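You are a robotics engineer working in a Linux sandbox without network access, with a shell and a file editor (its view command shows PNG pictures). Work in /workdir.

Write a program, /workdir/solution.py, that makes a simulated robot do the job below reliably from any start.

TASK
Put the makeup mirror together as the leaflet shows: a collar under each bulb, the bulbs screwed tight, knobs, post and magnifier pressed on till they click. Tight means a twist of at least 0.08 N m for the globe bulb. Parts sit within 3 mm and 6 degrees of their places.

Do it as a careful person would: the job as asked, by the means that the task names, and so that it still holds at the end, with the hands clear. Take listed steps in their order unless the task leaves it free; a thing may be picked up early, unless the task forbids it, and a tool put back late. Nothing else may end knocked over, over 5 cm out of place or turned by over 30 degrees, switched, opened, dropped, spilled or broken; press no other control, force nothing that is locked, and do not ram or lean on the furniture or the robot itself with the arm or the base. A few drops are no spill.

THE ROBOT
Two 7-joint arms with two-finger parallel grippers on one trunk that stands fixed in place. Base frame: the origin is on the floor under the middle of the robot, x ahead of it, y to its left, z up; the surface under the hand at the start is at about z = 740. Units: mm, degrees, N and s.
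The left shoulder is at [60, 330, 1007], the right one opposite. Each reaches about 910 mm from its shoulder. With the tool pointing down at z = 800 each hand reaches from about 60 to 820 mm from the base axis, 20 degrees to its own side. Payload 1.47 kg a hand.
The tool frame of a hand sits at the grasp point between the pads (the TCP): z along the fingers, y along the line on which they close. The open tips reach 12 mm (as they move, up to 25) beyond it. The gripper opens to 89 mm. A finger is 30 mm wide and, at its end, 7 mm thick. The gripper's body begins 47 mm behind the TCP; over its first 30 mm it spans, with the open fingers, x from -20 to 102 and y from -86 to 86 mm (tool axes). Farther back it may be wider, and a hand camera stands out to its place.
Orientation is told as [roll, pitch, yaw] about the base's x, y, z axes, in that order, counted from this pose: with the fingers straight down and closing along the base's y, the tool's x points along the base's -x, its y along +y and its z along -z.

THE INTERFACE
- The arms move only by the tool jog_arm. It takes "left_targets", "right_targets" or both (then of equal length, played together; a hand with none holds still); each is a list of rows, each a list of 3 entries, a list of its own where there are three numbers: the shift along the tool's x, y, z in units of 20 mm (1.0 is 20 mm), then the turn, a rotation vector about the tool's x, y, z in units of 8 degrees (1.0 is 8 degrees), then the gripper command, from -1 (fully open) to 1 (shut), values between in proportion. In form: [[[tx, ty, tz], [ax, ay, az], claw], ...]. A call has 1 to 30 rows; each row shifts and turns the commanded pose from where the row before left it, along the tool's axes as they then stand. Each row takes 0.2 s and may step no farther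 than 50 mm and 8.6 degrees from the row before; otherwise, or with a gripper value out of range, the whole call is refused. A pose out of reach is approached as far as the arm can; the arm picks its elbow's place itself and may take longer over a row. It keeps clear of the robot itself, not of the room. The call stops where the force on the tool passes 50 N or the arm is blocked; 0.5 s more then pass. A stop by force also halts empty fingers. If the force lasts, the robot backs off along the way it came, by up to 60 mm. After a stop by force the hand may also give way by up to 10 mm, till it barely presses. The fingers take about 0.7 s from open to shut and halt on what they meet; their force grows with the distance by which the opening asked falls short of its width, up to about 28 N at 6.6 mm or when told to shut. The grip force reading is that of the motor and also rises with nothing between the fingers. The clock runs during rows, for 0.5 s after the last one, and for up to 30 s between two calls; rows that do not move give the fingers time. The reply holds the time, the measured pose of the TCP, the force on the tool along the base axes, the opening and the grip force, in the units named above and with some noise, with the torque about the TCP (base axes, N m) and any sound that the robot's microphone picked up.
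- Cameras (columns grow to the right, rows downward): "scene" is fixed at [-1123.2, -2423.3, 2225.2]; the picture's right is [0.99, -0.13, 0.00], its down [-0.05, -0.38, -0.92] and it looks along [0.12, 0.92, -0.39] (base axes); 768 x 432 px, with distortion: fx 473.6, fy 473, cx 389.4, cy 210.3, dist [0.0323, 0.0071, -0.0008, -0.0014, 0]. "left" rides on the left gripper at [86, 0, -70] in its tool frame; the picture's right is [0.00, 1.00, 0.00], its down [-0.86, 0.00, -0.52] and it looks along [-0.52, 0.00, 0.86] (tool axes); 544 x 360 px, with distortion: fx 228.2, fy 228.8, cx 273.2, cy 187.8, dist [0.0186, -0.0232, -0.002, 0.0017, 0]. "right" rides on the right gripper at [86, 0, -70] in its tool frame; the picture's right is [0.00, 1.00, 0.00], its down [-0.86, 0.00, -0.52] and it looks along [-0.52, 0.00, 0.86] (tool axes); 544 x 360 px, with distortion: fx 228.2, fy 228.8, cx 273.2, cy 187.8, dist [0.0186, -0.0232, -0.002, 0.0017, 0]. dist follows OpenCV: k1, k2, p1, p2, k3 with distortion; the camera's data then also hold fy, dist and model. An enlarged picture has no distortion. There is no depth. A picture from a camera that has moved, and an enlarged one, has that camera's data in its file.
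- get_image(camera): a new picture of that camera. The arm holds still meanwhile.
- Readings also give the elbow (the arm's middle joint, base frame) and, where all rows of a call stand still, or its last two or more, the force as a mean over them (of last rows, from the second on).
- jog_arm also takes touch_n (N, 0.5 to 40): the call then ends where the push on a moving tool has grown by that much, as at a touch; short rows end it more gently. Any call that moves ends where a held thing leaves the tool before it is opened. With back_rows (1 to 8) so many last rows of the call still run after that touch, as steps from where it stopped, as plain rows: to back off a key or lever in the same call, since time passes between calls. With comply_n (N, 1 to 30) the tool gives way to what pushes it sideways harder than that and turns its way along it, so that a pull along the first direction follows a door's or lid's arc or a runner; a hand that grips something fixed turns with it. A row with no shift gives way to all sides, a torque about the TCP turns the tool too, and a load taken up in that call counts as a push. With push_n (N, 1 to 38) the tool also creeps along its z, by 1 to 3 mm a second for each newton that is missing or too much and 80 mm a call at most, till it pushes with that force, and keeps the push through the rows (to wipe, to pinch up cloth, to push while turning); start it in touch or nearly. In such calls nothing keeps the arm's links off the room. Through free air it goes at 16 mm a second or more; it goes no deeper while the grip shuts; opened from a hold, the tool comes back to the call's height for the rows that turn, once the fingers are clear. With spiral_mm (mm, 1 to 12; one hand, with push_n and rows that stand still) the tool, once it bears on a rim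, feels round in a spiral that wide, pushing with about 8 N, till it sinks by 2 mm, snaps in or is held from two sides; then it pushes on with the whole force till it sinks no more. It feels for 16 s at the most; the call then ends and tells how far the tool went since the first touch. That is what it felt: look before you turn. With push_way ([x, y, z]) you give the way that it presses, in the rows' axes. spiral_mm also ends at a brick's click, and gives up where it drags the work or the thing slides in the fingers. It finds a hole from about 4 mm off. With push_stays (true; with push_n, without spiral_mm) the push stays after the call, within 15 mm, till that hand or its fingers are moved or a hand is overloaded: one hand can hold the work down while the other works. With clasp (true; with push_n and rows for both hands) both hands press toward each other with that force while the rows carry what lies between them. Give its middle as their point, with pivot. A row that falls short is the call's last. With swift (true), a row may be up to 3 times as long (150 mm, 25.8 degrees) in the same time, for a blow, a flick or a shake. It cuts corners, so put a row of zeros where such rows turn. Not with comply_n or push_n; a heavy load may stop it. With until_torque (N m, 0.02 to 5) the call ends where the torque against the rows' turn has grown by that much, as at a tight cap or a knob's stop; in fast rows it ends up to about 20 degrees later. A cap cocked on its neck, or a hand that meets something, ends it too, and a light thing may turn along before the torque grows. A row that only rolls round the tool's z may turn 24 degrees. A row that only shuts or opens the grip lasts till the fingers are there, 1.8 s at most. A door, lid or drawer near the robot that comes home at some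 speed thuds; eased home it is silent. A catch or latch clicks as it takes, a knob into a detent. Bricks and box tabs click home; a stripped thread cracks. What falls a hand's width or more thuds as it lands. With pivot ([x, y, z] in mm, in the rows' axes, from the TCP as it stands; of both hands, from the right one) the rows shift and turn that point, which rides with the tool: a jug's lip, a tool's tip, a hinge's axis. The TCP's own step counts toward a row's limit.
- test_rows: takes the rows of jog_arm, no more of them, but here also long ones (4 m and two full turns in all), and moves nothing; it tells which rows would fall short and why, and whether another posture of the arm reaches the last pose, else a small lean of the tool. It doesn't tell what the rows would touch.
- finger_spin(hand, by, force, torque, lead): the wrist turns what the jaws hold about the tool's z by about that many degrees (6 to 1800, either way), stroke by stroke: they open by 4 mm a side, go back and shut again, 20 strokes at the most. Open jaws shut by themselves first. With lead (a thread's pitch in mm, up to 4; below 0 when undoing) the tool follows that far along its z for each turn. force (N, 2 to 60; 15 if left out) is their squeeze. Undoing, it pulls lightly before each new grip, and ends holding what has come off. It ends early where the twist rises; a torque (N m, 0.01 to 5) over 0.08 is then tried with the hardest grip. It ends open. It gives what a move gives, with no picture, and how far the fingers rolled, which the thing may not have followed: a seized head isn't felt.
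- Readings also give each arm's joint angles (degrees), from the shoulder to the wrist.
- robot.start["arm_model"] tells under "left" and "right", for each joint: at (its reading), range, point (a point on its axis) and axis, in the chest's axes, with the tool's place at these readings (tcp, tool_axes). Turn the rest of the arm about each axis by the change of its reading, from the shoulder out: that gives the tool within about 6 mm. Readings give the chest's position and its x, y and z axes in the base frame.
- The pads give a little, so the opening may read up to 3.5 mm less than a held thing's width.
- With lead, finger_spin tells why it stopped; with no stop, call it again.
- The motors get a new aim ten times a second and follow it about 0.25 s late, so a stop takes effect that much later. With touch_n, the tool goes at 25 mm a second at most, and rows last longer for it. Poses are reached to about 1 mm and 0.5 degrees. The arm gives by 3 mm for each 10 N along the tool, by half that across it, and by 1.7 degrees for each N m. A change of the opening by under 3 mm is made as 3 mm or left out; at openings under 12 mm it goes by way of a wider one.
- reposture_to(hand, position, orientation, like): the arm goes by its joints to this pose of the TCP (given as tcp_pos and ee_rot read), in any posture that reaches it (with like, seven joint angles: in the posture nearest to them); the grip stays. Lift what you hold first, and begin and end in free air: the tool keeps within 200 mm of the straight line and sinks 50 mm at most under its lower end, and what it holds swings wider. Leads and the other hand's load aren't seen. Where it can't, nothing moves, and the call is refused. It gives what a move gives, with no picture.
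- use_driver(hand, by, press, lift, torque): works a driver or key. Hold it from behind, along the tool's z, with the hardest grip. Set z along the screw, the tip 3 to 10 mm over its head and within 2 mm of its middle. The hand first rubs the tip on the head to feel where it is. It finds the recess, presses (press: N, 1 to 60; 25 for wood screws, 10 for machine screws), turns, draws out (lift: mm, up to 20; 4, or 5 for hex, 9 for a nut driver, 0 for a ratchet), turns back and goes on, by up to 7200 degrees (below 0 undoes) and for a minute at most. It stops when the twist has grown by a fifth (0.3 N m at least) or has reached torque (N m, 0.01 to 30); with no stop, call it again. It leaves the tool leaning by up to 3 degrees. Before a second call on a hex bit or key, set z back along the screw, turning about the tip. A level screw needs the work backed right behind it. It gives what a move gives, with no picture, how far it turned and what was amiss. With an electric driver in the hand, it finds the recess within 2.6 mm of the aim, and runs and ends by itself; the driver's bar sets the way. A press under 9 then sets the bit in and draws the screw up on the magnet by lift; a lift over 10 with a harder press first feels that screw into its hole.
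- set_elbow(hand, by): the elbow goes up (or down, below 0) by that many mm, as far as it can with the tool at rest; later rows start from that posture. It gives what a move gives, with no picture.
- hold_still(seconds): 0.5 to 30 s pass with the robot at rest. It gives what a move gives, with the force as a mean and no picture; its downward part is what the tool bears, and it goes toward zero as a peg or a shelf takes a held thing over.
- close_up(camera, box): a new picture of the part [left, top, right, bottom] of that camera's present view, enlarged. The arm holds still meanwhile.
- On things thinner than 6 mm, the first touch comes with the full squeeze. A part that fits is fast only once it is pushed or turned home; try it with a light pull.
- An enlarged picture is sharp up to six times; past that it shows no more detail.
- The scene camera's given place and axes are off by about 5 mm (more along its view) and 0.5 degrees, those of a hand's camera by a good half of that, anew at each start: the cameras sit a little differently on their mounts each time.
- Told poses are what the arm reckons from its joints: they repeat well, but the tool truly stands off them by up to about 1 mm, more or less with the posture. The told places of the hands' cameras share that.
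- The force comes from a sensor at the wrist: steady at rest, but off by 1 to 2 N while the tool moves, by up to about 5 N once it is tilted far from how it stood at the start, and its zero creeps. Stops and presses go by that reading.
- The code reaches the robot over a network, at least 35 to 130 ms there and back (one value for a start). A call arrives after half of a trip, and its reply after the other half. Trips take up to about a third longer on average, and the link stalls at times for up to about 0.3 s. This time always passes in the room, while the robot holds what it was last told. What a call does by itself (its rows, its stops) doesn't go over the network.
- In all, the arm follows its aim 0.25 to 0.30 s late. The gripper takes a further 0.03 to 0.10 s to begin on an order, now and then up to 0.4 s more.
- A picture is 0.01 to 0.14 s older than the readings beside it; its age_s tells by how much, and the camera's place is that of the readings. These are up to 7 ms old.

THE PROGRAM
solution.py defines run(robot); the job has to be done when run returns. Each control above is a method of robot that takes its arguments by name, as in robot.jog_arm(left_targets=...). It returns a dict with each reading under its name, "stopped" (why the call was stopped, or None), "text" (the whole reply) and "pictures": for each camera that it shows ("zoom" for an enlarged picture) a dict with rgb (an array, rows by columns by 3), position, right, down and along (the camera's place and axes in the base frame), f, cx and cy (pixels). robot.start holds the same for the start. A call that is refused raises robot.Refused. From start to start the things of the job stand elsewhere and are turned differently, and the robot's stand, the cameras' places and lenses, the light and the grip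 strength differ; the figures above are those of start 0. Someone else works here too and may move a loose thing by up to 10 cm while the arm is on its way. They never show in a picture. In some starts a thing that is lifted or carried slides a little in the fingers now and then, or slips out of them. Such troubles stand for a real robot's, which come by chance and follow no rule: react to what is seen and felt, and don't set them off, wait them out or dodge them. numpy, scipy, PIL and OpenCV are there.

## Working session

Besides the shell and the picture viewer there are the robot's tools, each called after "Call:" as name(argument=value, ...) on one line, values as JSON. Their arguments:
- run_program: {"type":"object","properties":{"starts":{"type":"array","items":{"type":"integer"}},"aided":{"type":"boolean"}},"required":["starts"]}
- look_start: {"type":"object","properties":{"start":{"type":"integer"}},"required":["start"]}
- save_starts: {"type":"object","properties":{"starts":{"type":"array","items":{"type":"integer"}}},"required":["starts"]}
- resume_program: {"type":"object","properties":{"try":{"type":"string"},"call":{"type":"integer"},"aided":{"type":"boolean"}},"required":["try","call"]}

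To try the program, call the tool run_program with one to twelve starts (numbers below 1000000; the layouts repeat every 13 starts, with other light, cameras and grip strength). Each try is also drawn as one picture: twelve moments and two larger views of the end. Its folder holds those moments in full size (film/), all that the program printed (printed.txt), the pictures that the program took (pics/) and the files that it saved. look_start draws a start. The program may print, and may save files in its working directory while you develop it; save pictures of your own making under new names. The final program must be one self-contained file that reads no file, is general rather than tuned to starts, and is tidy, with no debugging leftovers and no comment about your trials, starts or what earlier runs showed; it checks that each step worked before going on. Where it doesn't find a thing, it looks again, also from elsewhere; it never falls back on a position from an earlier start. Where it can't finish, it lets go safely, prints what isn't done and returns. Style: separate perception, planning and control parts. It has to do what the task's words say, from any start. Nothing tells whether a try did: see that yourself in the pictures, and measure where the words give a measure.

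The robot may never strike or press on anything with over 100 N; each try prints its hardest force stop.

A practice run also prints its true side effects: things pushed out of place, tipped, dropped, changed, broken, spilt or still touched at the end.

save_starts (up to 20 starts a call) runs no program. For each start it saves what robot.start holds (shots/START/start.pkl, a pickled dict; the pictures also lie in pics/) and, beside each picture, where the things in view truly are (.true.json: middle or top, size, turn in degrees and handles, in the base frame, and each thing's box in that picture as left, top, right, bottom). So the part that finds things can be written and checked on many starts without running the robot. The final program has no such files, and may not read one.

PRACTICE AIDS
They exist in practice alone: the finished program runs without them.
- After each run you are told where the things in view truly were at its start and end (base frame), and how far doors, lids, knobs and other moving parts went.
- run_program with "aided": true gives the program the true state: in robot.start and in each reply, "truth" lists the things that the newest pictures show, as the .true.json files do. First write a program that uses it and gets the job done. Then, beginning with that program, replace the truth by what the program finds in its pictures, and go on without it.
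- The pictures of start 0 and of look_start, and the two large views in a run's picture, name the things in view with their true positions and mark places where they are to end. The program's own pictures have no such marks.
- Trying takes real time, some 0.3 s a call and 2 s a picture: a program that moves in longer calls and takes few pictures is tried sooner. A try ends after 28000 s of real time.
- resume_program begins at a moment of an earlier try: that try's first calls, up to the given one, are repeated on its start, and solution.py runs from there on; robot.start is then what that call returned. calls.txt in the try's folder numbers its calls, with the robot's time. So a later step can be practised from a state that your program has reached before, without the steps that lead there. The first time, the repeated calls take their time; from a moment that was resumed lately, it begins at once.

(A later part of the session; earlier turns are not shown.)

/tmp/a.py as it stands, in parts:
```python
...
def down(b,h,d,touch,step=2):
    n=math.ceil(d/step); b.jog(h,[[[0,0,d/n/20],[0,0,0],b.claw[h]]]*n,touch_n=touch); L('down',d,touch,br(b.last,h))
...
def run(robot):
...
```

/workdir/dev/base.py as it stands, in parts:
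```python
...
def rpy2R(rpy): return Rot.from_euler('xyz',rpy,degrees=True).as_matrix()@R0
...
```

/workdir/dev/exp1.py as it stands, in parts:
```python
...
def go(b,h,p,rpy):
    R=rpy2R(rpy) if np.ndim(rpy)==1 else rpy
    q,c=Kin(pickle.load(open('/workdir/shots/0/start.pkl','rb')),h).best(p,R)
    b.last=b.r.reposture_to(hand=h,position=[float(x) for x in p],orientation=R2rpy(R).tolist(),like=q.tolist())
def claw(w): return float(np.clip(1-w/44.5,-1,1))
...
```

View /tmp/z.png

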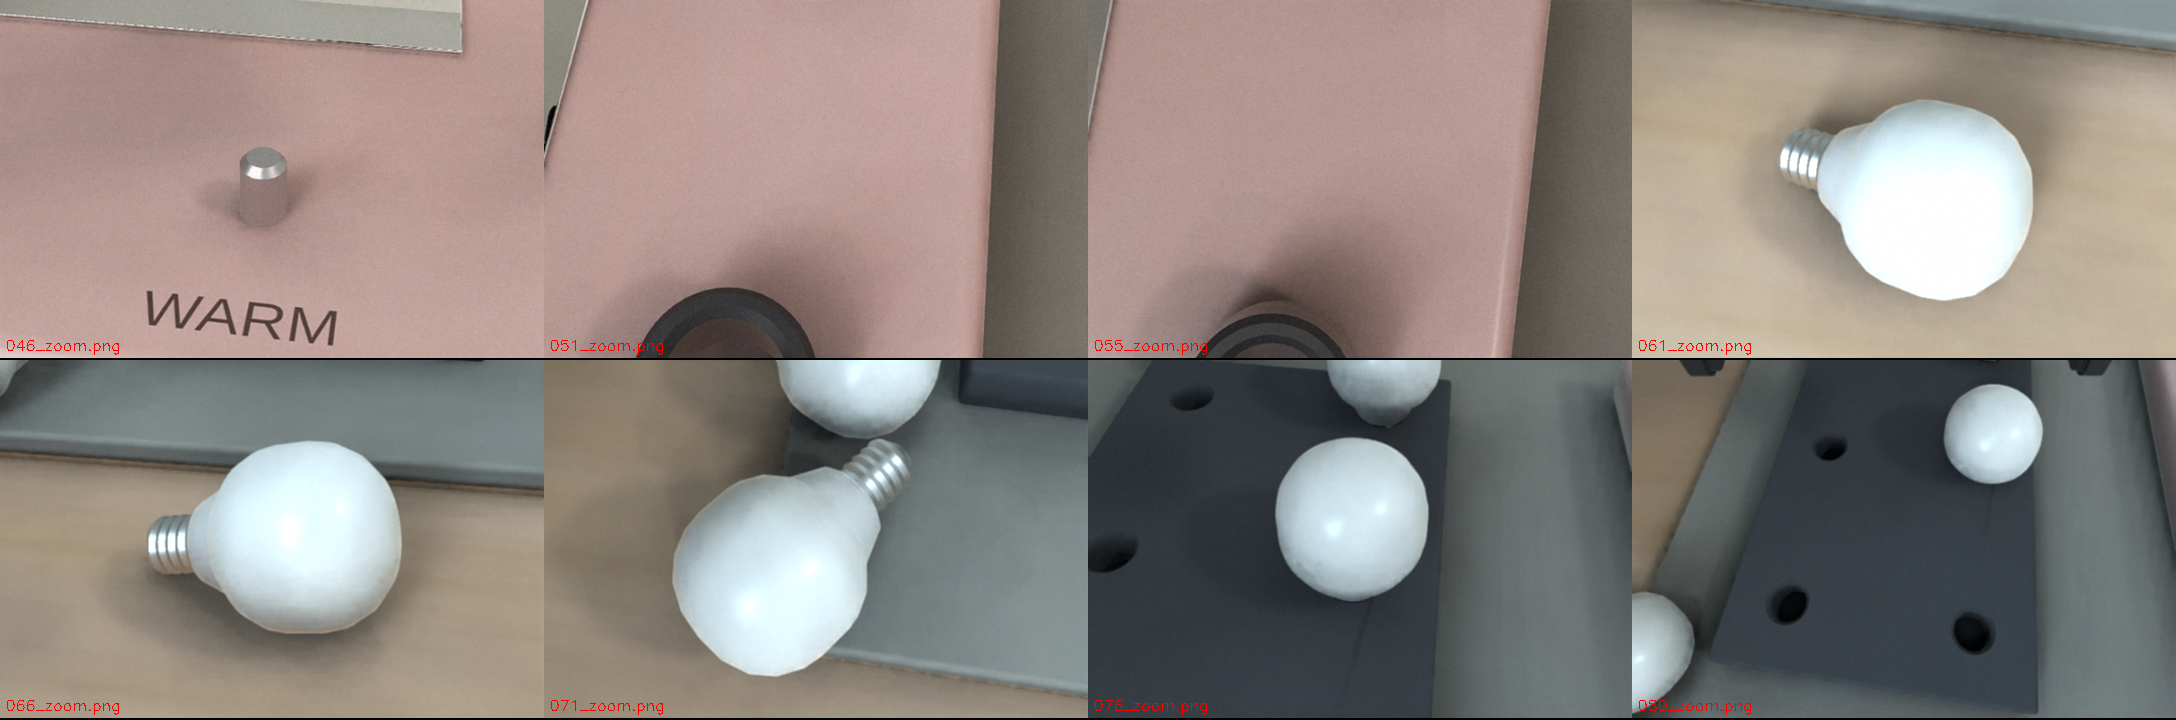

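```bash
mkdir -p /workdir/dev/src; cd /workdir/dev/src; cat > 00_head.py <<'E'
"""Put the makeup mirror together: collars, knobs, post, magnifier, bulbs.

The file has four parts: the geometry of the things and of the hand, the
perception, the planning, and the control that carries the plans out.
Lengths are in mm, angles in degrees, forces in N, torques in N m.
"""
import math
from dataclasses import dataclass, field

import cv2
import numpy as np
from scipy import ndimage
from scipy.spatial.transform import Rotation

UP = np.array([0., 0., 1.])
TOOL_DOWN = np.diag([-1., 1., -1.])
HANDS = ('left', 'right')


def unit(v):
    v = np.asarray(v, float)
    return v / np.maximum(np.linalg.norm(v, axis=-1, keepdims=True), 1e-12)


def turn(axis, degrees):
    return Rotation.from_rotvec(unit(axis) * math.radians(degrees)).as_matrix()


def angle(a, b):
    return math.degrees(math.acos(np.clip(unit(a) @ unit(b), -1, 1)))


def swing(a, b):
    """The smallest rotation that takes direction a to direction b."""
    axis = np.cross(a, b)
    return turn(axis if np.linalg.norm(axis) > 1e-9 else np.cross(a, [0.6, 0.8, 0.]), angle(a, b))


class Pose:
    """A rigid frame; `a @ b` chains two frames and `a(points)` maps points out of the frame."""

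    def __init__(self, p=(0, 0, 0), R=None):
        self.p = np.array(p, float)
        self.R = np.eye(3) if R is None else np.array(R, float)

    @staticmethod
    def along(p, axis):
        return Pose(p, swing(UP, axis))

    @property
    def axis(self):
        return self.R[:, 2]

    def __call__(self, points):
        return np.asarray(points, float) @ self.R.T + self.p

    def __matmul__(self, other):
        return Pose(self(other.p), self.R @ other.R)

    def inverse(self):
        return Pose(-self.R.T @ self.p, self.R.T)

    def shifted(self, by):
        return Pose(self.p + by, self.R)

    def turned(self, R, about):
        return Pose(about + R @ (self.p - about), R @ self.R)


E
cat > 10_shapes.py <<'E'
# ------------------------------------------------------------------ geometry

class Turned:
    """A solid of revolution about z, given by its section (radius, height), counter-clockwise."""
    CELL = 0.1

    def __init__(self, section, smooth=()):
        self.section = np.array(section, float)
        self.radius = self.section[:, 0].max()
        self.low, self.high = self.section[:, 1].min(), self.section[:, 1].max()
        self.run = np.roll(self.section, -1, 0) - self.section
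        self.normals = unit(self.run[:, ::-1] * [1, -1])
        self.smooth = smooth
        corners = np.round((self.section - [0, self.low]) / self.CELL).astype(np.int32)
        solid = cv2.fillPoly(np.zeros(corners.max(0)[::-1] + 2, np.uint8), [corners], 1)
        solid = np.hstack([solid[:, :0:-1], solid])
        self.solid = ndimage.binary_erosion(solid, iterations=2)[:, solid.shape[1] // 2:]

    def contains(self, points):
        row = np.round((points[..., 2] - self.low) / self.CELL).astype(int)
        col = np.round(np.hypot(points[..., 0], points[..., 1]) / self.CELL).astype(int)
        return self.solid[np.clip(row, 0, len(self.solid) - 1), np.minimum(col, self.solid.shape[1] - 1)]

    def hides(self, points, eye):
        """Whether the solid stands between each of the points and the eye."""
        rays = unit(eye - points)
        centre = np.array([0, 0, (self.low + self.high) / 2])
        size = math.hypot(self.radius, (self.high - self.low) / 2)
        middle = ((centre - points) * rays).sum(1)
        steps = np.maximum(middle[:, None] + np.linspace(-size, size, int(3 * size)), 0)
        return self.contains(points[:, None] + steps[..., None] * rays[:, None]).any(1)

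    def contour(self, eye, spacing):
        """Points and tangents of the rims and limbs that an eye sees."""
        reach, bearing = math.hypot(eye[0], eye[1]), math.atan2(eye[1], eye[0])
        points, tangents = [], []
        for i, (r, h) in enumerate(self.section):
            if r > 0:
                a = bearing + np.linspace(0, 2 * np.pi, max(12, int(2 * np.pi * r / spacing)), endpoint=False)
                front = [nr * (reach * np.cos(a - bearing) - r) + nh * (eye[2] - h) > 0
                         for nr, nh in self.normals[[i - 1, i]]]
                a = a[front[0] ^ front[1] if i in self.smooth else front[0] | front[1]]
                points.append(np.c_[r * np.cos(a), r * np.sin(a), np.full(len(a), h)])
                tangents.append(np.c_[-np.sin(a), np.cos(a), np.zeros(len(a))])
            (nr, nh), (dr, dh) = self.normals[i], self.run[i]
            if nr > 0.05 and abs(r - nh * (eye[2] - h) / nr) < reach:
                count = max(1, round(math.hypot(dr, dh) / spacing))
                share = (np.arange(count) + 0.5) / count
                for side in (1, -1):
                    a = bearing + side * math.acos((r - nh * (eye[2] - h) / nr) / reach)
                    line = np.array([dr * math.cos(a), dr * math.sin(a), dh])
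                    points.append([r * math.cos(a), r * math.sin(a), h] + share[:, None] * line)
                    tangents.append(np.tile(unit(line), (count, 1)))
        points, tangents = np.vstack(points), np.vstack(tangents)
        seen = ~self.hides(points, eye)
        return points[seen], tangents[seen]


E
cat > 20_view.py <<'E'
# ---------------------------------------------------------------- perception

class View:
    """A picture together with the place of the camera and of the hand that took it."""

    def __init__(self, picture, told_mount, mount, opening):
        self.tool = camera_pose(picture) @ told_mount.inverse()
        self.camera = self.tool @ mount
        self.opening = opening
        self.rgb = picture['rgb']
        self.height, self.width = self.rgb.shape[:2]
        self.focal = np.array([picture['f'], picture.get('fy', picture['f'])])
        self.centre = np.array([picture['cx'], picture['cy']])
        self.dist = np.array(picture.get('dist', np.zeros(5)), float)
        self.tone = cv2.GaussianBlur(np.log(self.rgb.astype(np.float32) + 30), (0, 0), 1.1)
        self.slopes = [cv2.Sobel(self.tone, -1, dx, 1 - dx, scale=1 / 8) for dx in (1, 0)]

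    def project(self, points):
        local = (np.asarray(points, float) - self.camera.p) @ self.camera.R
        flat = local[..., :2] / np.maximum(local[..., 2:], 1e-3)
        if self.dist.any():
            k1, k2, p1, p2, k3 = self.dist
            x, y = flat[..., 0], flat[..., 1]
            r2 = np.minimum(x * x + y * y, 2.5)
            gain = 1 + r2 * (k1 + r2 * (k2 + r2 * k3))
            flat = np.stack([x * gain + 2 * p1 * x * y + p2 * (r2 + 2 * x * x),
                             y * gain + 2 * p2 * x * y + p1 * (r2 + 2 * y * y)], -1)
        return flat * self.focal + self.centre

    def on_level(self, pixel, z):
        """The point at height z that a pixel shows."""
        flat = cv2.undistortPoints(np.reshape((pixel - self.centre) / self.focal, (1, 1, 2)), np.eye(3), self.dist)
        ray = self.camera.R @ [*flat.ravel(), 1]
        return self.camera.p + ray * (z - self.camera.p[2]) / min(ray[2], -1e-3)

    def scale(self, points):
        """Pixels per mm at these points."""
        return self.focal[0] / np.maximum((points - self.camera.p) @ self.camera.axis, 1)

    def inside(self, pixels, margin=2):
        return ((pixels > margin) & (pixels < [self.width - 1 - margin, self.height - 1 - margin])).all(-1)

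    def behind_fingers(self, points):
        to_tool = self.tool.inverse()
        eye = to_tool(self.camera.p)
        rays = to_tool(points) - eye
        rays = np.where(np.abs(rays) < 1e-9, 1e-9, rays)
        hidden = np.zeros(rays.shape[:-1], bool)
        for low, high in finger_boxes(self.opening):
            a, b = (low - eye) / rays, (high - eye) / rays
            enter, leave = np.minimum(a, b).max(-1), np.maximum(a, b).min(-1)
            hidden |= (enter < leave) & (enter < 1)
        return hidden

    def sees(self, points):
        return self.inside(self.project(points)) & ~self.behind_fingers(points)

    def edge_strength(self, pixels, normals):
        """How fast the colour changes across the normals, with edges that run another way played down."""
        du, dv = (sample(s, pixels) for s in self.slopes)
        across = ((du * normals[..., :1] + dv * normals[..., 1:]) ** 2).sum(-1)
        total = (du * du + dv * dv).sum(-1) + 1e-9
        return np.sqrt(across) * (across / total) ** 2


def camera_pose(picture):
    axes = np.array([picture['right'], picture['down'], picture['along']]).T
    return Pose(picture['position'], Rotation.from_matrix(axes).as_matrix())


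def sample(image, pixels):
    pixels = np.clip(pixels, -10, 1e4).astype(np.float32)
    return cv2.remap(image, pixels[..., 0], pixels[..., 1], cv2.INTER_LINEAR, borderMode=cv2.BORDER_REPLICATE)


def saturate(strength):
    """Edge strength as a figure from 0 (grain) to 1 (a clear edge)."""
    return strength ** 2 / (strength ** 2 + 0.02 ** 2)


class Outline:
    """The contour of a shape at a pose, as far as one view shows it."""

    def __init__(self, view, shape, pose, spacing=0.8, screens=()):
        local, tangents = shape.contour(pose.inverse()(view.camera.p), spacing)
        points, tangents = pose(local), tangents @ pose.R.T
        keep = view.inside(view.project(points))
        if getattr(shape, 'is_hand', False) is False:
            keep &= ~view.behind_fingers(points)
        for other, place in screens:
            back = place.inverse()
            keep[keep] = ~other.hides(back(points[keep]), back(view.camera.p))
        self.view, self.points, self.share = view, points[keep], keep.mean() if len(keep) else 0
        self.pixels = view.project(self.points)
        self.normals = unit(view.project(self.points + 0.1 * tangents[keep]) - self.pixels)[:, ::-1] * [1, -1]

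    def match(self, width):
        """For each point: how far along its normal the nearest edge lies (mm), and how sure that is."""
        scale = self.view.scale(self.points)
        reach = int(2.5 * width * scale.mean()) + 2
        steps = np.arange(-reach, reach + 1.)
        strength = self.view.edge_strength(self.pixels[:, None] + steps[:, None] * self.normals[:, None],
                                           self.normals[:, None])
        before, here, after = strength[:, :-2], strength[:, 1:-1], strength[:, 2:]
        peak = (here >= before) & (here > after)
        fraction = np.clip(0.5 * (after - before) / np.maximum(2 * here - before - after, 1e-9), -1, 1)
        offsets = (steps[1:-1] + fraction) / scale[:, None]
        weights = peak * saturate(here) * np.exp(-0.5 * (offsets / np.maximum(width, 0.6 / scale[:, None])) ** 2)
        best = np.arange(len(weights)), weights.argmax(1)
        return offsets[best], weights[best]

    def jacobian(self, pivot):
        """How a shift and a turn about the pivot move each point along its normal (mm)."""
        across = self.normals @ self.view.camera.R[:, :2].T
        rays = self.points - self.view.camera.p
        rays /= (rays @ self.view.camera.axis)[:, None]
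        gradient = across - (across * rays).sum(1, keepdims=True) * self.view.camera.axis
        return np.hstack([gradient, np.cross(self.points - pivot, gradient)])


@dataclass
class Fit:
    pose: Pose
    score: float
    share: float = 1.


def fit_contour(views, shape, pose, shift, tilt, widths=(1., .6, .35, .2, .2), screens=(), spacing=0.8, spin=1e-3):
    """Move a shape till its contour lies on the edges of the views.

    `shift` (mm along the base axes), `tilt` and `spin` (degrees) tell how far the given pose is trusted.
    """
    prior = np.diag(1 / np.r_[np.broadcast_to(shift, 3), np.radians([tilt, tilt, spin])] ** 2)
    prior[3:, 3:] = pose.R @ prior[3:, 3:] @ pose.R.T
    moved, score, share = np.zeros(6), 0, 0
    for width in widths:
        outlines = [Outline(v, shape, pose, spacing, screens) for v in views]
        outlines = [o for o in outlines if len(o.points) > 5]
        if not outlines:
            return Fit(pose, 0, 0)
        offsets, weights = np.hstack([o.match(width) for o in outlines])
        rows = np.vstack([o.jacobian(pose.p) for o in outlines])
        step, trust = np.zeros(6), weights
        for _ in range(3):
            weighted = rows * (trust / (4 * width ** 2))[:, None]
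            step = np.linalg.solve(weighted.T @ rows + prior, weighted.T @ offsets - prior @ moved)
            trust = weights / (1 + ((offsets - rows @ step) / (0.6 * width)) ** 2)
        moved += step
        pose = Pose(pose.p + step[:3], Rotation.from_rotvec(step[3:]).as_matrix() @ pose.R)
        score, share = weights.mean(), max(o.share for o in outlines)
    return Fit(pose, score, share)


class Sweep:
    """Slides contours over a picture to find where they lie on its edges."""
    WAYS = 12

    def __init__(self, view, near):
        self.view = view
        self.shrink = min(1., 1.6 / view.scale(near))
        tone = cv2.resize(view.tone, None, fx=self.shrink, fy=self.shrink, interpolation=cv2.INTER_AREA)
        du, dv = (cv2.Sobel(tone, -1, dx, 1 - dx, scale=1 / 8) for dx in (1, 0))
        total = (du * du + dv * dv).sum(-1) + 1e-9
        self.maps = []
        for a in np.arange(self.WAYS) * np.pi / self.WAYS:
            across = ((du * np.cos(a) + dv * np.sin(a)) ** 2).sum(-1)
            edges = saturate(0.5 * np.sqrt(across) * (across / total) ** 3).astype(np.float32)
            self.maps.append(cv2.GaussianBlur(edges, (0, 0), 0.8))

    def best(self, shape, pose, radius, screens=(), spacing=1.6):
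        """The pose, slid on its level by up to about `radius`, that meets most edges."""
        outline = Outline(self.view, shape, pose, spacing, screens)
        if len(outline.points) < 8:
            return Fit(pose, 0, 0)
        reach = int(radius * self.view.scale(pose.p) * self.shrink) + 1
        spots = np.round((outline.pixels + 0.5) * self.shrink - 0.5).astype(int)
        ways = np.round(np.arctan2(*outline.normals.T[::-1]) / np.pi * self.WAYS).astype(int) % self.WAYS
        total = np.zeros((2 * reach + 1, 2 * reach + 1), np.float32)
        for (u, v), way in zip(spots, ways):
            patch = self.maps[way][max(v - reach, 0):v + reach + 1, max(u - reach, 0):u + reach + 1]
            top, left = max(reach - v, 0), max(reach - u, 0)
            total[top:top + patch.shape[0], left:left + patch.shape[1]] += patch
        row, col = np.unravel_index(total.argmax(), total.shape)
        middle = outline.points.mean(0)
        pixel = self.view.project(middle) + np.array([col - reach, row - reach]) / self.shrink
        return Fit(pose.shifted(self.view.on_level(pixel, middle[2]) - middle), total.max() / len(spots), outline.share)


E
cat > 12_hand.py <<'E'
def tip_depth(opening):
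    """How far the finger tips reach beyond the tool point."""
    return np.interp(opening, [0, 8, 27, 36, 44, 53, 67, 89], [24.4, 25.3, 25.1, 24.6, 23.7, 22.5, 19.7, 12.5])


def finger_boxes(opening):
    """Boxes (two corners, tool axes) that cover the fingers and their links."""
    half, tip = opening / 2, tip_depth(opening)
    right = [([-16.5, half - 0.5, tip - 43], [16.5, half + 8, tip + 0.5]),
             ([-16.5, half, tip - 60], [16.5, half + 14, tip - 8]),
             ([-19, half - 4, tip - 100], [19, half + 30, tip - 38])]
    boxes = [np.array(box, float) for box in right]
    return boxes + [np.sort(box * [1, -1, 1], 0) for box in boxes]


E
cd /workdir; cat > dev/lib.py <<'E'
import glob,json,pickle,os,sys
_src=''.join(open(f).read() for f in sorted(glob.glob('/workdir/dev/src/*.py')))
open('/tmp/all_src.py','w').write(_src)
exec(compile(_src,'/tmp/all_src.py','exec'))
NOM=Pose([86,0,-70],Rotation.from_matrix(np.array([[0,1,0],[-.856,0,-.517],[-.517,0,.856]]).T).as_matrix())
def loadpic(png):
    d=json.load(open(png[:-4]+'.json')); d['rgb']=cv2.imread(png)[:,:,::-1].copy(); return d
def overlay(view,items,scale=1,crop=None):
    im=cv2.resize(view.rgb[:,:,::-1],None,fx=scale,fy=scale,interpolation=cv2.INTER_CUBIC).copy(); allp=[]
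    for it in items:
        o=Outline(view,it[0],it[1],screens=it[2] if len(it)>2 else ())
        if len(o.points)<2: continue
        off,w=o.match(.2)
        for (u,v),ww in zip((o.pixels+.5)*scale-.5,w): cv2.circle(im,(int(round(u)),int(round(v))),1,(0,255,0) if ww>.4 else (0,0,255),-1); allp.append((u,v))
    if crop and allp:
        a=np.array(allp); lo=np.maximum(a.min(0)-crop,0).astype(int); hi=(a.max(0)+crop).astype(int); im=im[lo[1]:hi[1],lo[0]:hi[0]]
    return im[::-1,::-1].copy()
def sheet(ims,cols,out='/tmp/z.png',cell=(400,330),labels=None):
    cs=[]
    for i,im in enumerate(ims):
        s=min(cell[0]/im.shape[1],cell[1]/im.shape[0]); im=cv2.resize(im,None,fx=s,fy=s,interpolation=cv2.INTER_AREA); c=np.zeros((cell[1],cell[0],3),np.uint8); c[:im.shape[0],:im.shape[1]]=im[:cell[1],:cell[0]]
        if labels: cv2.putText(c,str(labels[i]),(3,cell[1]-6),0,.45,(0,255,255),1)
        cs.append(c)
    while len(cs)%cols: cs.append(cs[0]*0)
    cv2.imwrite(out,np.vstack([np.hstack(cs[i:i+cols]) for i in range(0,len(cs),cols)]))
E
python3 - <<'E'
import pickle,numpy as np,sys
sys.path.insert(0,'/workdir/dev'); from base import *
for s in range(6):
    d=pickle.load(open(f'/workdir/shots/{s}/start.pkl','rb'))
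    for h in ('left','right'):
        p=d['pictures'][h]; R=rpy2R(d[h+'_ee_rot']); print(s,h,np.round(R.T@(np.array(p['position'])-d[h+'_tcp_pos']),1),np.round(R.T@p['along'],4),np.round(R.T@p['right'],4),p['f'],p['cx'],p['cy'],d[h+'_ee_rot'])
E
```

```text
0 left [ 86.9   0.6 -70.8] [-5.174e-01 -6.000e-04  8.557e-01] [-6.e-04  1.e+00  5.e-04] 228.2 273.2 187.8 [0.0, 0.0, 0.0]
0 right [ 86.4  -0.1 -69. ] [-5.178e-01 -3.000e-04  8.555e-01] [-9.e-04  1.e+00 -2.e-04] 228.2 273.2 187.8 [0.0, 0.0, 0.0]
1 left [ 86.7   0.6 -70.7] [-5.177e-01 -8.000e-04  8.555e-01] [-1.5e-03  1.0e+00 -1.0e-04] 228.2 273.2 187.8 [0.0, 0.0, 0.0]
1 right [ 86.4  -0.3 -69.2] [-5.175e-01  2.000e-04  8.558e-01] [3.e-04 1.e+00 0.e+00] 228.2 273.2 187.8 [0.0, 0.0, -0.1]
2 left [ 86.6   0.8 -70.9] [-5.177e-01  4.000e-04  8.556e-01] [-2.e-04  1.e+00 -5.e-04] 228.2 273.2 187.8 [-0.1, -0.1, 0.1]
2 right [ 86.4  -0.3 -69.2] [-5.175e-01  1.000e-04  8.557e-01] [1.2e-03 1.0e+00 6.0e-04] 228.2 273.2 187.8 [0.2, 0.0, -0.1]
3 left [ 86.7   0.8 -70.7] [-0.5186 -0.0009  0.855 ] [-3.e-04  1.e+00  8.e-04] 228.2 273.2 187.8 [0.0, 0.0, -0.1]
3 right [ 86.4  -0.1 -69.6] [-0.5178 -0.      0.8555] [-9.e-04  1.e+00 -5.e-04] 228.2 273.2 187.8 [-0.1, -0.1, 0.3]
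4 left [ 86.7   0.6 -71. ] [-5.169e-01  8.000e-04  8.561e-01] [-7.0e-04  1.0e+00 -1.3e-03] 228.2 273.2 187.8 [0.0, 0.0, 0.1]
4 right [ 86.6  -0.1 -69.6] [-5.180e-01  5.000e-04  8.554e-01] [ 2.e-04  1.e+00 -5.e-04] 228.2 273.2 187.8 [0.1, 0.0, 0.0]
5 left [ 86.9   0.7 -70.9] [-5.172e-01  2.000e-04  8.559e-01] [4.e-04 1.e+00 0.e+00] 228.2 273.2 187.8 [0.0, 0.0, 0.0]
5 right [ 86.2  -0.1 -69.5] [-5.167e-01 -4.000e-04  8.562e-01] [-7.e-04  1.e+00  0.e+00] 228.2 273.2 187.8 [0.0, 0.0, 0.0]
```

```bash
cd /workdir; python3 - <<'E'
import pickle,numpy as np,sys
sys.path.insert(0,'/workdir/dev'); from base import *
np.set_printoptions(precision=1,suppress=True,linewidth=200)
for s in (13,14,15,20):
    d=pickle.load(open(f'runs/007_start{s}/data.pkl','rb'))
    print(s,' '.join(str(v['pose'][1].T@(v['pic']['position']-v['pose'][0])-[86,0,-70]) for v in d['views']+d['fingers'][::3]))
import glob
print([ (f[-8:-4], (lambda v: v['pose'][1].T@(v['pic']['position']-v['pose'][0])-[86,0,-70])(pickle.load(open(f,'rb')))) for f in sorted(glob.glob('runs/005_start0/z?_0.pkl')+glob.glob('runs/005_start0/f*.pkl')[:2])])
E
```

```text
13 [ 0.8 -0.1 -0. ] [-0.   0.1  0.9] [0.1 0.1 1. ] [ 0.8 -0.5  0.8] [ 1.   0.7 -0.7] [ 0.9  1.  -1.1] [ 0.7  0.8 -1.1] [ 0.6  1.1 -0.9] [ 0.2 -0.4  1. ] [ 1.   0.8 -0.7]
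14 [0.2 0.1 0.4] [ 0.7 -0.3  0.6] [ 1.  -0.7  1.3] [ 0.8 -0.2  1.2] [ 0.8  0.9 -1.5] [ 0.5  0.6 -1.1] [ 0.9  0.8 -0.6] [ 1.3  0.8 -0.6] [ 1.  -0.4  0.9] [ 0.8  0.8 -0.5]
15 [-0.2 -0.1  0.8] [ 0.3 -0.1  0.7] [ 0.3 -0.3  1. ] [ 0.6 -0.1  0.9] [ 0.6  0.7 -1. ] [ 0.5 -0.3 -0.3] [ 0.9  0.6 -0.9] [ 0.7  1.  -0.6] [0.3 0.  1. ] [ 0.5  0.8 -0.7]
20 [ 0.2 -0.2  0.9] [ 0.4 -0.3  0.5] [0.2 0.5 1. ] [ 0.5 -0.4  0.7] [ 0.8  0.8 -0.7] [ 0.7  0.7 -1. ] [ 0.7  1.  -1. ] [ 1.2  0.9 -0.9] [ 0.6 -0.2  1. ] [ 0.8  0.8 -0.8]
[('f0.4', array([ 0.3, -0.1,  0.6])), ('f0.6', array([0.6, 0.1, 0.8])), ('z0_0', array([ 0.4, -0.3,  0.9])), ('z1_0', array([ 0.3, -0.2,  0.9])), ('z2_0', array([ 0.3, -0.2,  0.6])), ('z3_0', array([ 0.4, -0.5,  0.7])), ('z4_0', array([ 0.2, -0.5,  0.9])), ('z5_0', array([ 1.3, -0.8,  0.6]))]
```

```bash
cd /workdir; cat > /tmp/m1.py <<'E'
exec(open('/workdir/dev/lib.py').read())
def V(png,op=89): 
    return View(loadpic(png),NOM,NOM,op)
P4='runs/004_start0/pics/%03d_zoom.png'; P9='runs/009_start3/pics/%03d_zoom.png'; P8='runs/008_start3/pics/%03d_zoom.png'
def held(v,dz): return Pose.along(v.tool([0,0,dz]),UP)
def mid(v,z,h): return Pose(v.on_level(np.array([v.width/2,v.height/2]),z+h)-[0,0,h])
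shapes={
 'collar':(dict(c=1.,ci=1.5,ri=11.2,H=13),lambda d:Turned([(d['ri']+d['ci'],0),(18-d['c'],0),(18,d['c']),(18,d['H']-d['c']),(18-d['c'],d['H']),(d['ri']+d['ci'],d['H']),(d['ri'],d['H']-d['ci']),(d['ri'],d['ci'])])),
 'knob':(dict(c=1.,H=16),lambda d:Turned([(0,0),(11.8,0),(11.8,d['H']-d['c']),(11.8-d['c'],d['H']),(0,d['H'])])),
 'post':(dict(rp=5.5,a=10,b=26,rq=4,c=1,H=34),lambda d:Turned([(0,0),(d['rp']-1,0),(d['rp'],1),(d['rp'],d['a']),(9,d['a']),(9,d['b']),(d['rq'],d['b']),(d['rq'],d['H']-d['c']),(d['rq']-d['c'],d['H']),(0,d['H'])])),
 'magn':(dict(rb=18,a=9,H=20,c=1,rg=24),lambda d:Turned([(0,0),(d['rb'],0),(d['rb'],d['a']),(27-d['c'],d['a']),(27,d['a']+d['c']),(27,d['H']-d['c']),(27-d['c'],d['H']),(d['rg'],d['H']),(0,d['H'])])),
}
data={}
v=V(P4%4); data['collar']=[(v,mid(v,749,7))]+[(v,held(v,26.5)) for v in (V(P9%18,36),V(P9%40,36),V(P9%87,36))]
data['knob']=[(v,mid(v,749,8)) for v in (V(P4%18),V(P4%23))]+[(v,held(v,28)) for v in (V(P8%88,24),V(P8%117,24))]
data['post']=[(v,mid(v,753,20)) for v in (V(P4%9),V(P4%14))]+[(v,held(v,37)) for v in (V(P8%145,18),V(P8%153,18))]
data['magn']=[(v,mid(v,749,14)) for v in (V(P4%28),V(P4%32))]+[(v,held(v,30)) for v in (V(P8%172,53),)]
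ims=[];lab=[]
for k,(d,mk) in shapes.items():
    sh=mk(d); poses=[]
    for v,p in data[k]:
        sw=Sweep(v,p.p); best=None
        for dz in (-6,-3,0,3,6):
            f=sw.best(sh,p.shifted([0,0,dz]),14); f=fit_contour([v],sh,f.pose,4,2)
            if best is None or f.score>best.score: best=f
        poses.append(best.pose)
    def ev(d): 
        sh=mk(d); fs=[fit_contour([v],sh,p,4,2,widths=(.3,.15,.12)) for (v,_),p in zip(data[k],poses)]; return np.mean([f.score for f in fs]),fs
    s,fs=ev(d)
    for st in (1,.5,.2,.2,.1):
        for key in d:
            for sg in (1,-1):
                while True:
                    e=dict(d); e[key]=round(d[key]+sg*st,2)
                    if e[key]<=0: break
                    s2,f2=ev(e)
                    if s2<=s: break
                    d,s,fs=e,s2,f2; poses=[f.pose for f in fs]
    print(k,d,round(s,3))
    for (v,_),f in zip(data[k],fs): ims.append(overlay(v,[(mk(d),f.pose)],2,25)); lab.append(f'{f.score:.2f} z{f.pose.p[2]:.1f} t{angle(f.pose.axis,UP):.1f}')
sheet(ims,4,labels=lab,cell=(480,400))
E
time python3 /tmp/m1.py
```

```text
collar {'c': 0.8, 'ci': 1.5, 'ri': 11.2, 'H': 12.9} 0.735
knob {'c': 0.8, 'H': 15.7} 0.656
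post {'rp': 6.0, 'a': 9.9, 'b': 26, 'rq': 4, 'c': 1, 'H': 34} 0.725
magn {'rb': 18.6, 'a': 9.8, 'H': 19.9, 'c': 1, 'rg': 24.1} 0.405
real	0m11.676s
user	0m11.180s
sys	0m0.688s
```

View /tmp/z.png

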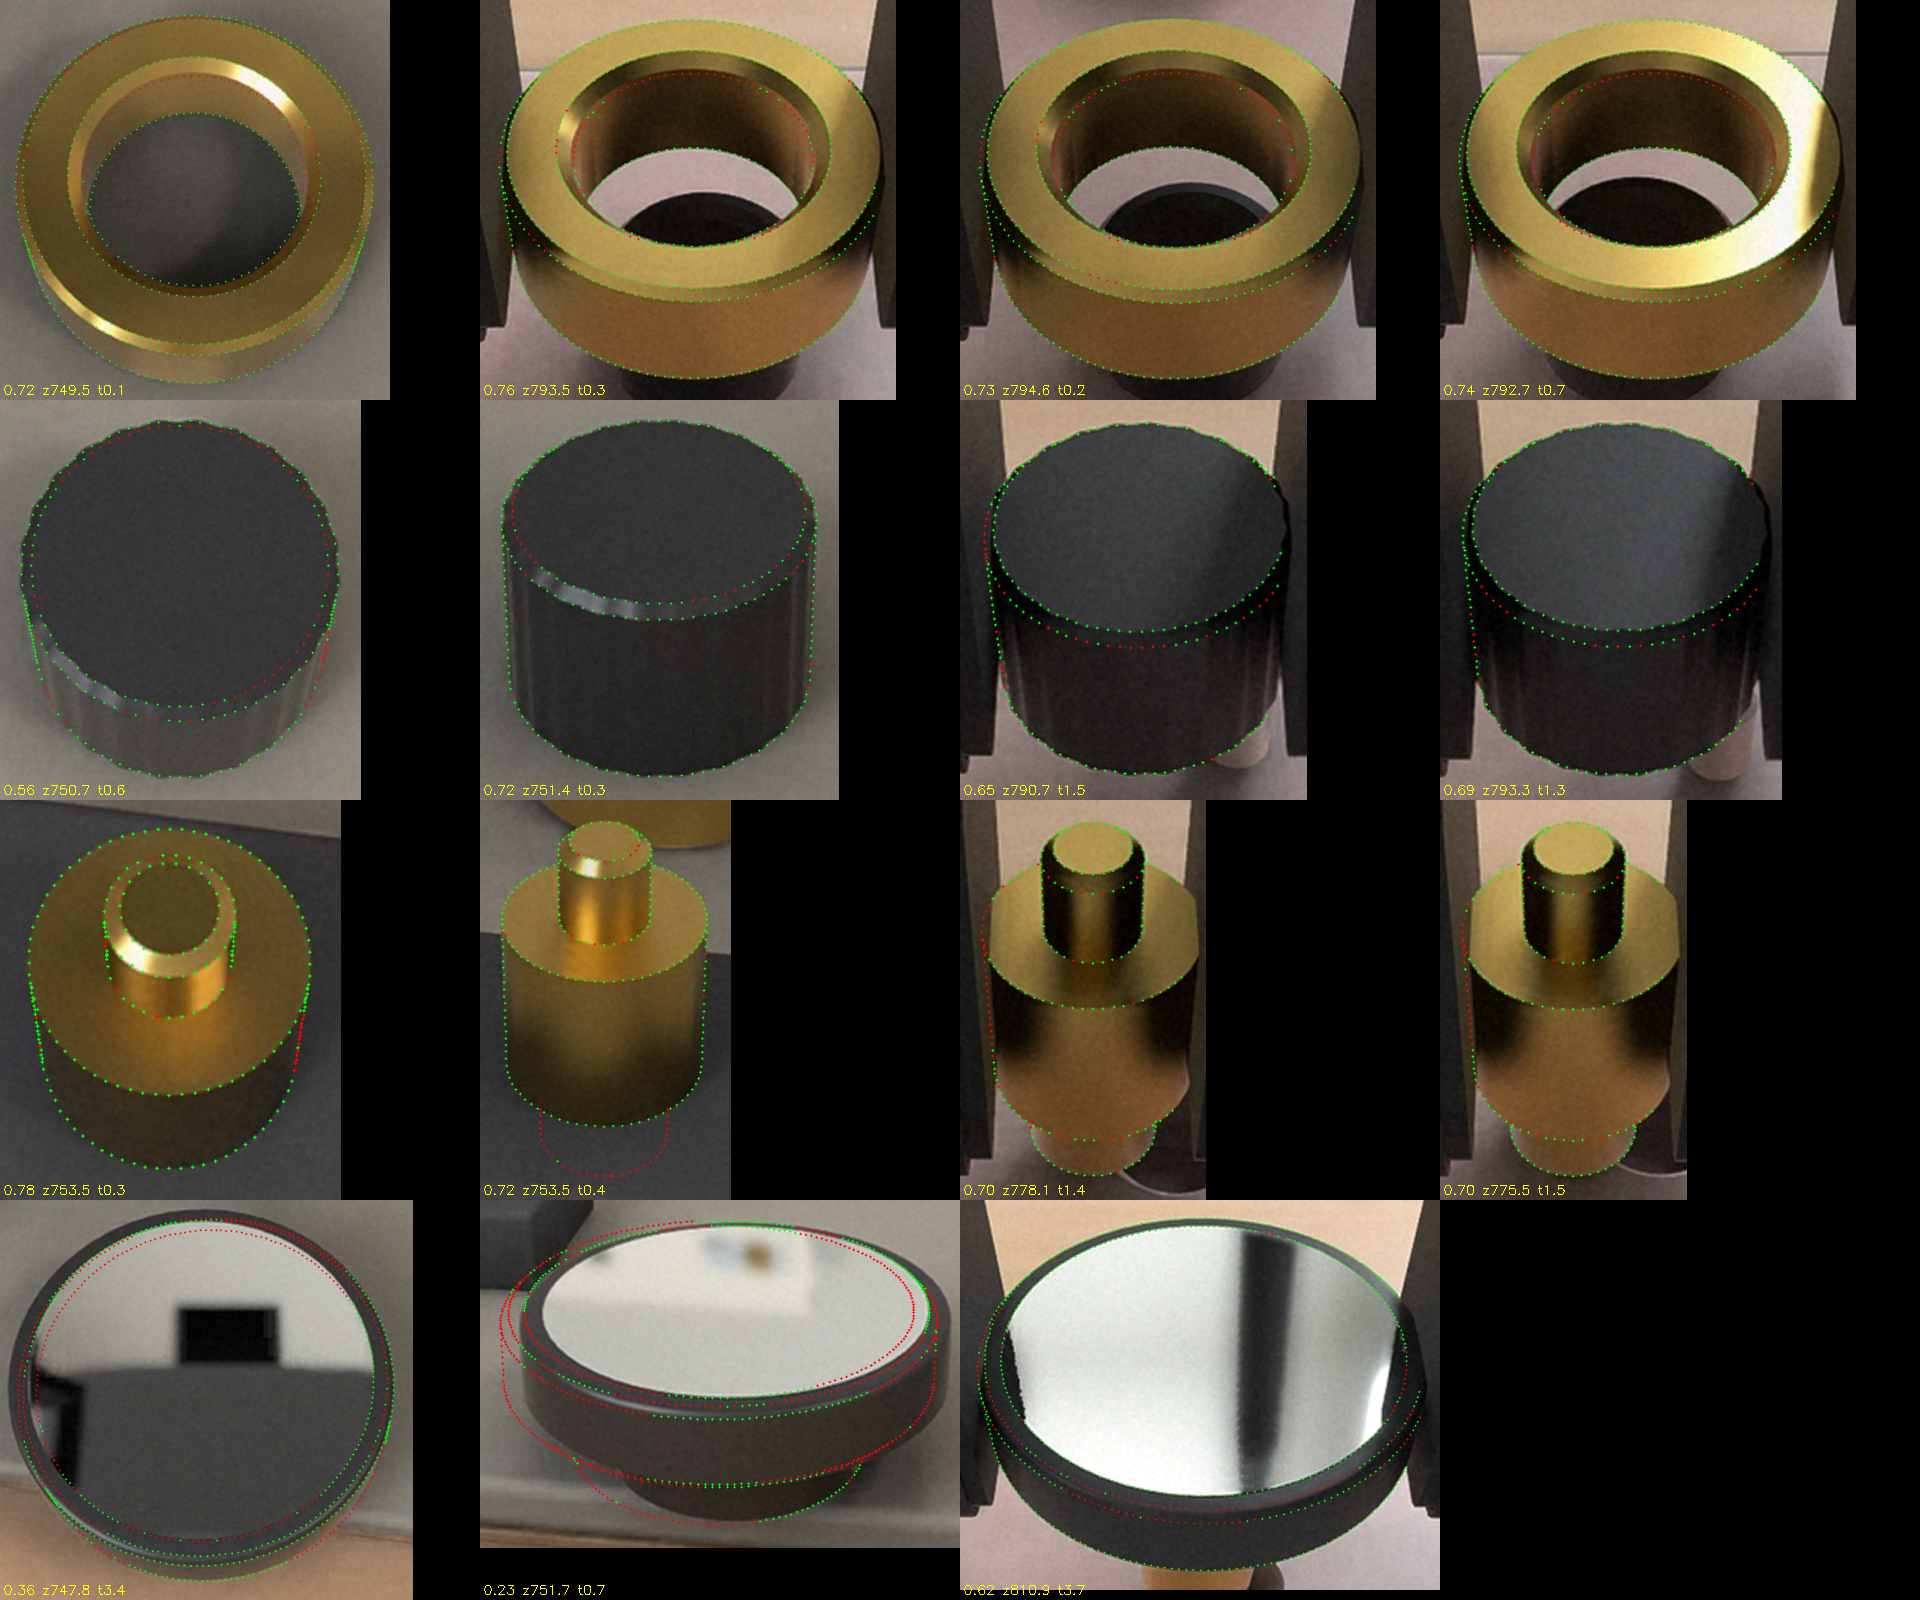

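```bash
cd /workdir; cat > /tmp/m2.py <<'E'
exec(open('/workdir/dev/lib.py').read())
class Lines:
    is_hand=True
    def __init__(s,segs): s.segs=np.array(segs,float)
    def contour(s,eye,spacing):
        P=[];T=[]
        for a,b in s.segs:
            n=max(2,int(np.linalg.norm(b-a)/spacing)); P.append(a+(b-a)*((np.arange(n)+.5)/n)[:,None]); T.append(np.tile(unit(b-a),(n,1)))
        return np.vstack(P),np.vstack(T)
def mk(d):
    y=44.45; r=[[(-13,y,d['zp']),(13,y,d['zp'])],[(d['xb'],y,d['zp']-2),(d['xb'],y,d['zp']-34)],[(d['xf'],y+2.5,d['zt']),(d['xf'],y+d['t']-1,d['zt'])],
      [(d['xf'],y+d['t'],d['zt']-1.5),(d['xf'],y+d['t'],d['zt']-8)],[(d['xf'],y+d['t2'],d['zt']-14),(d['xf'],y+d['t2'],d['zt']-24)]]
    r=np.array(r); return Lines(np.vstack([r,r*[1,-1,1]]))
d=dict(zp=12,xb=-15,xf=16,zt=12.5,t=7,t2=12.5)
D=pickle.load(open('runs/007_start13/data.pkl','rb'))
ims=[]
for i in (0,1,3,4):
    v=View(D['fingers'][i]['pic'],NOM,NOM,89); v.rgb=(255*(v.rgb/255.)**.5).astype(np.uint8)
    ims.append(overlay(v,[(mk(d),v.tool)],2))
sheet(ims,2,cell=(900,600))
E
python3 /tmp/m2.py
```

```text
(no output)
```

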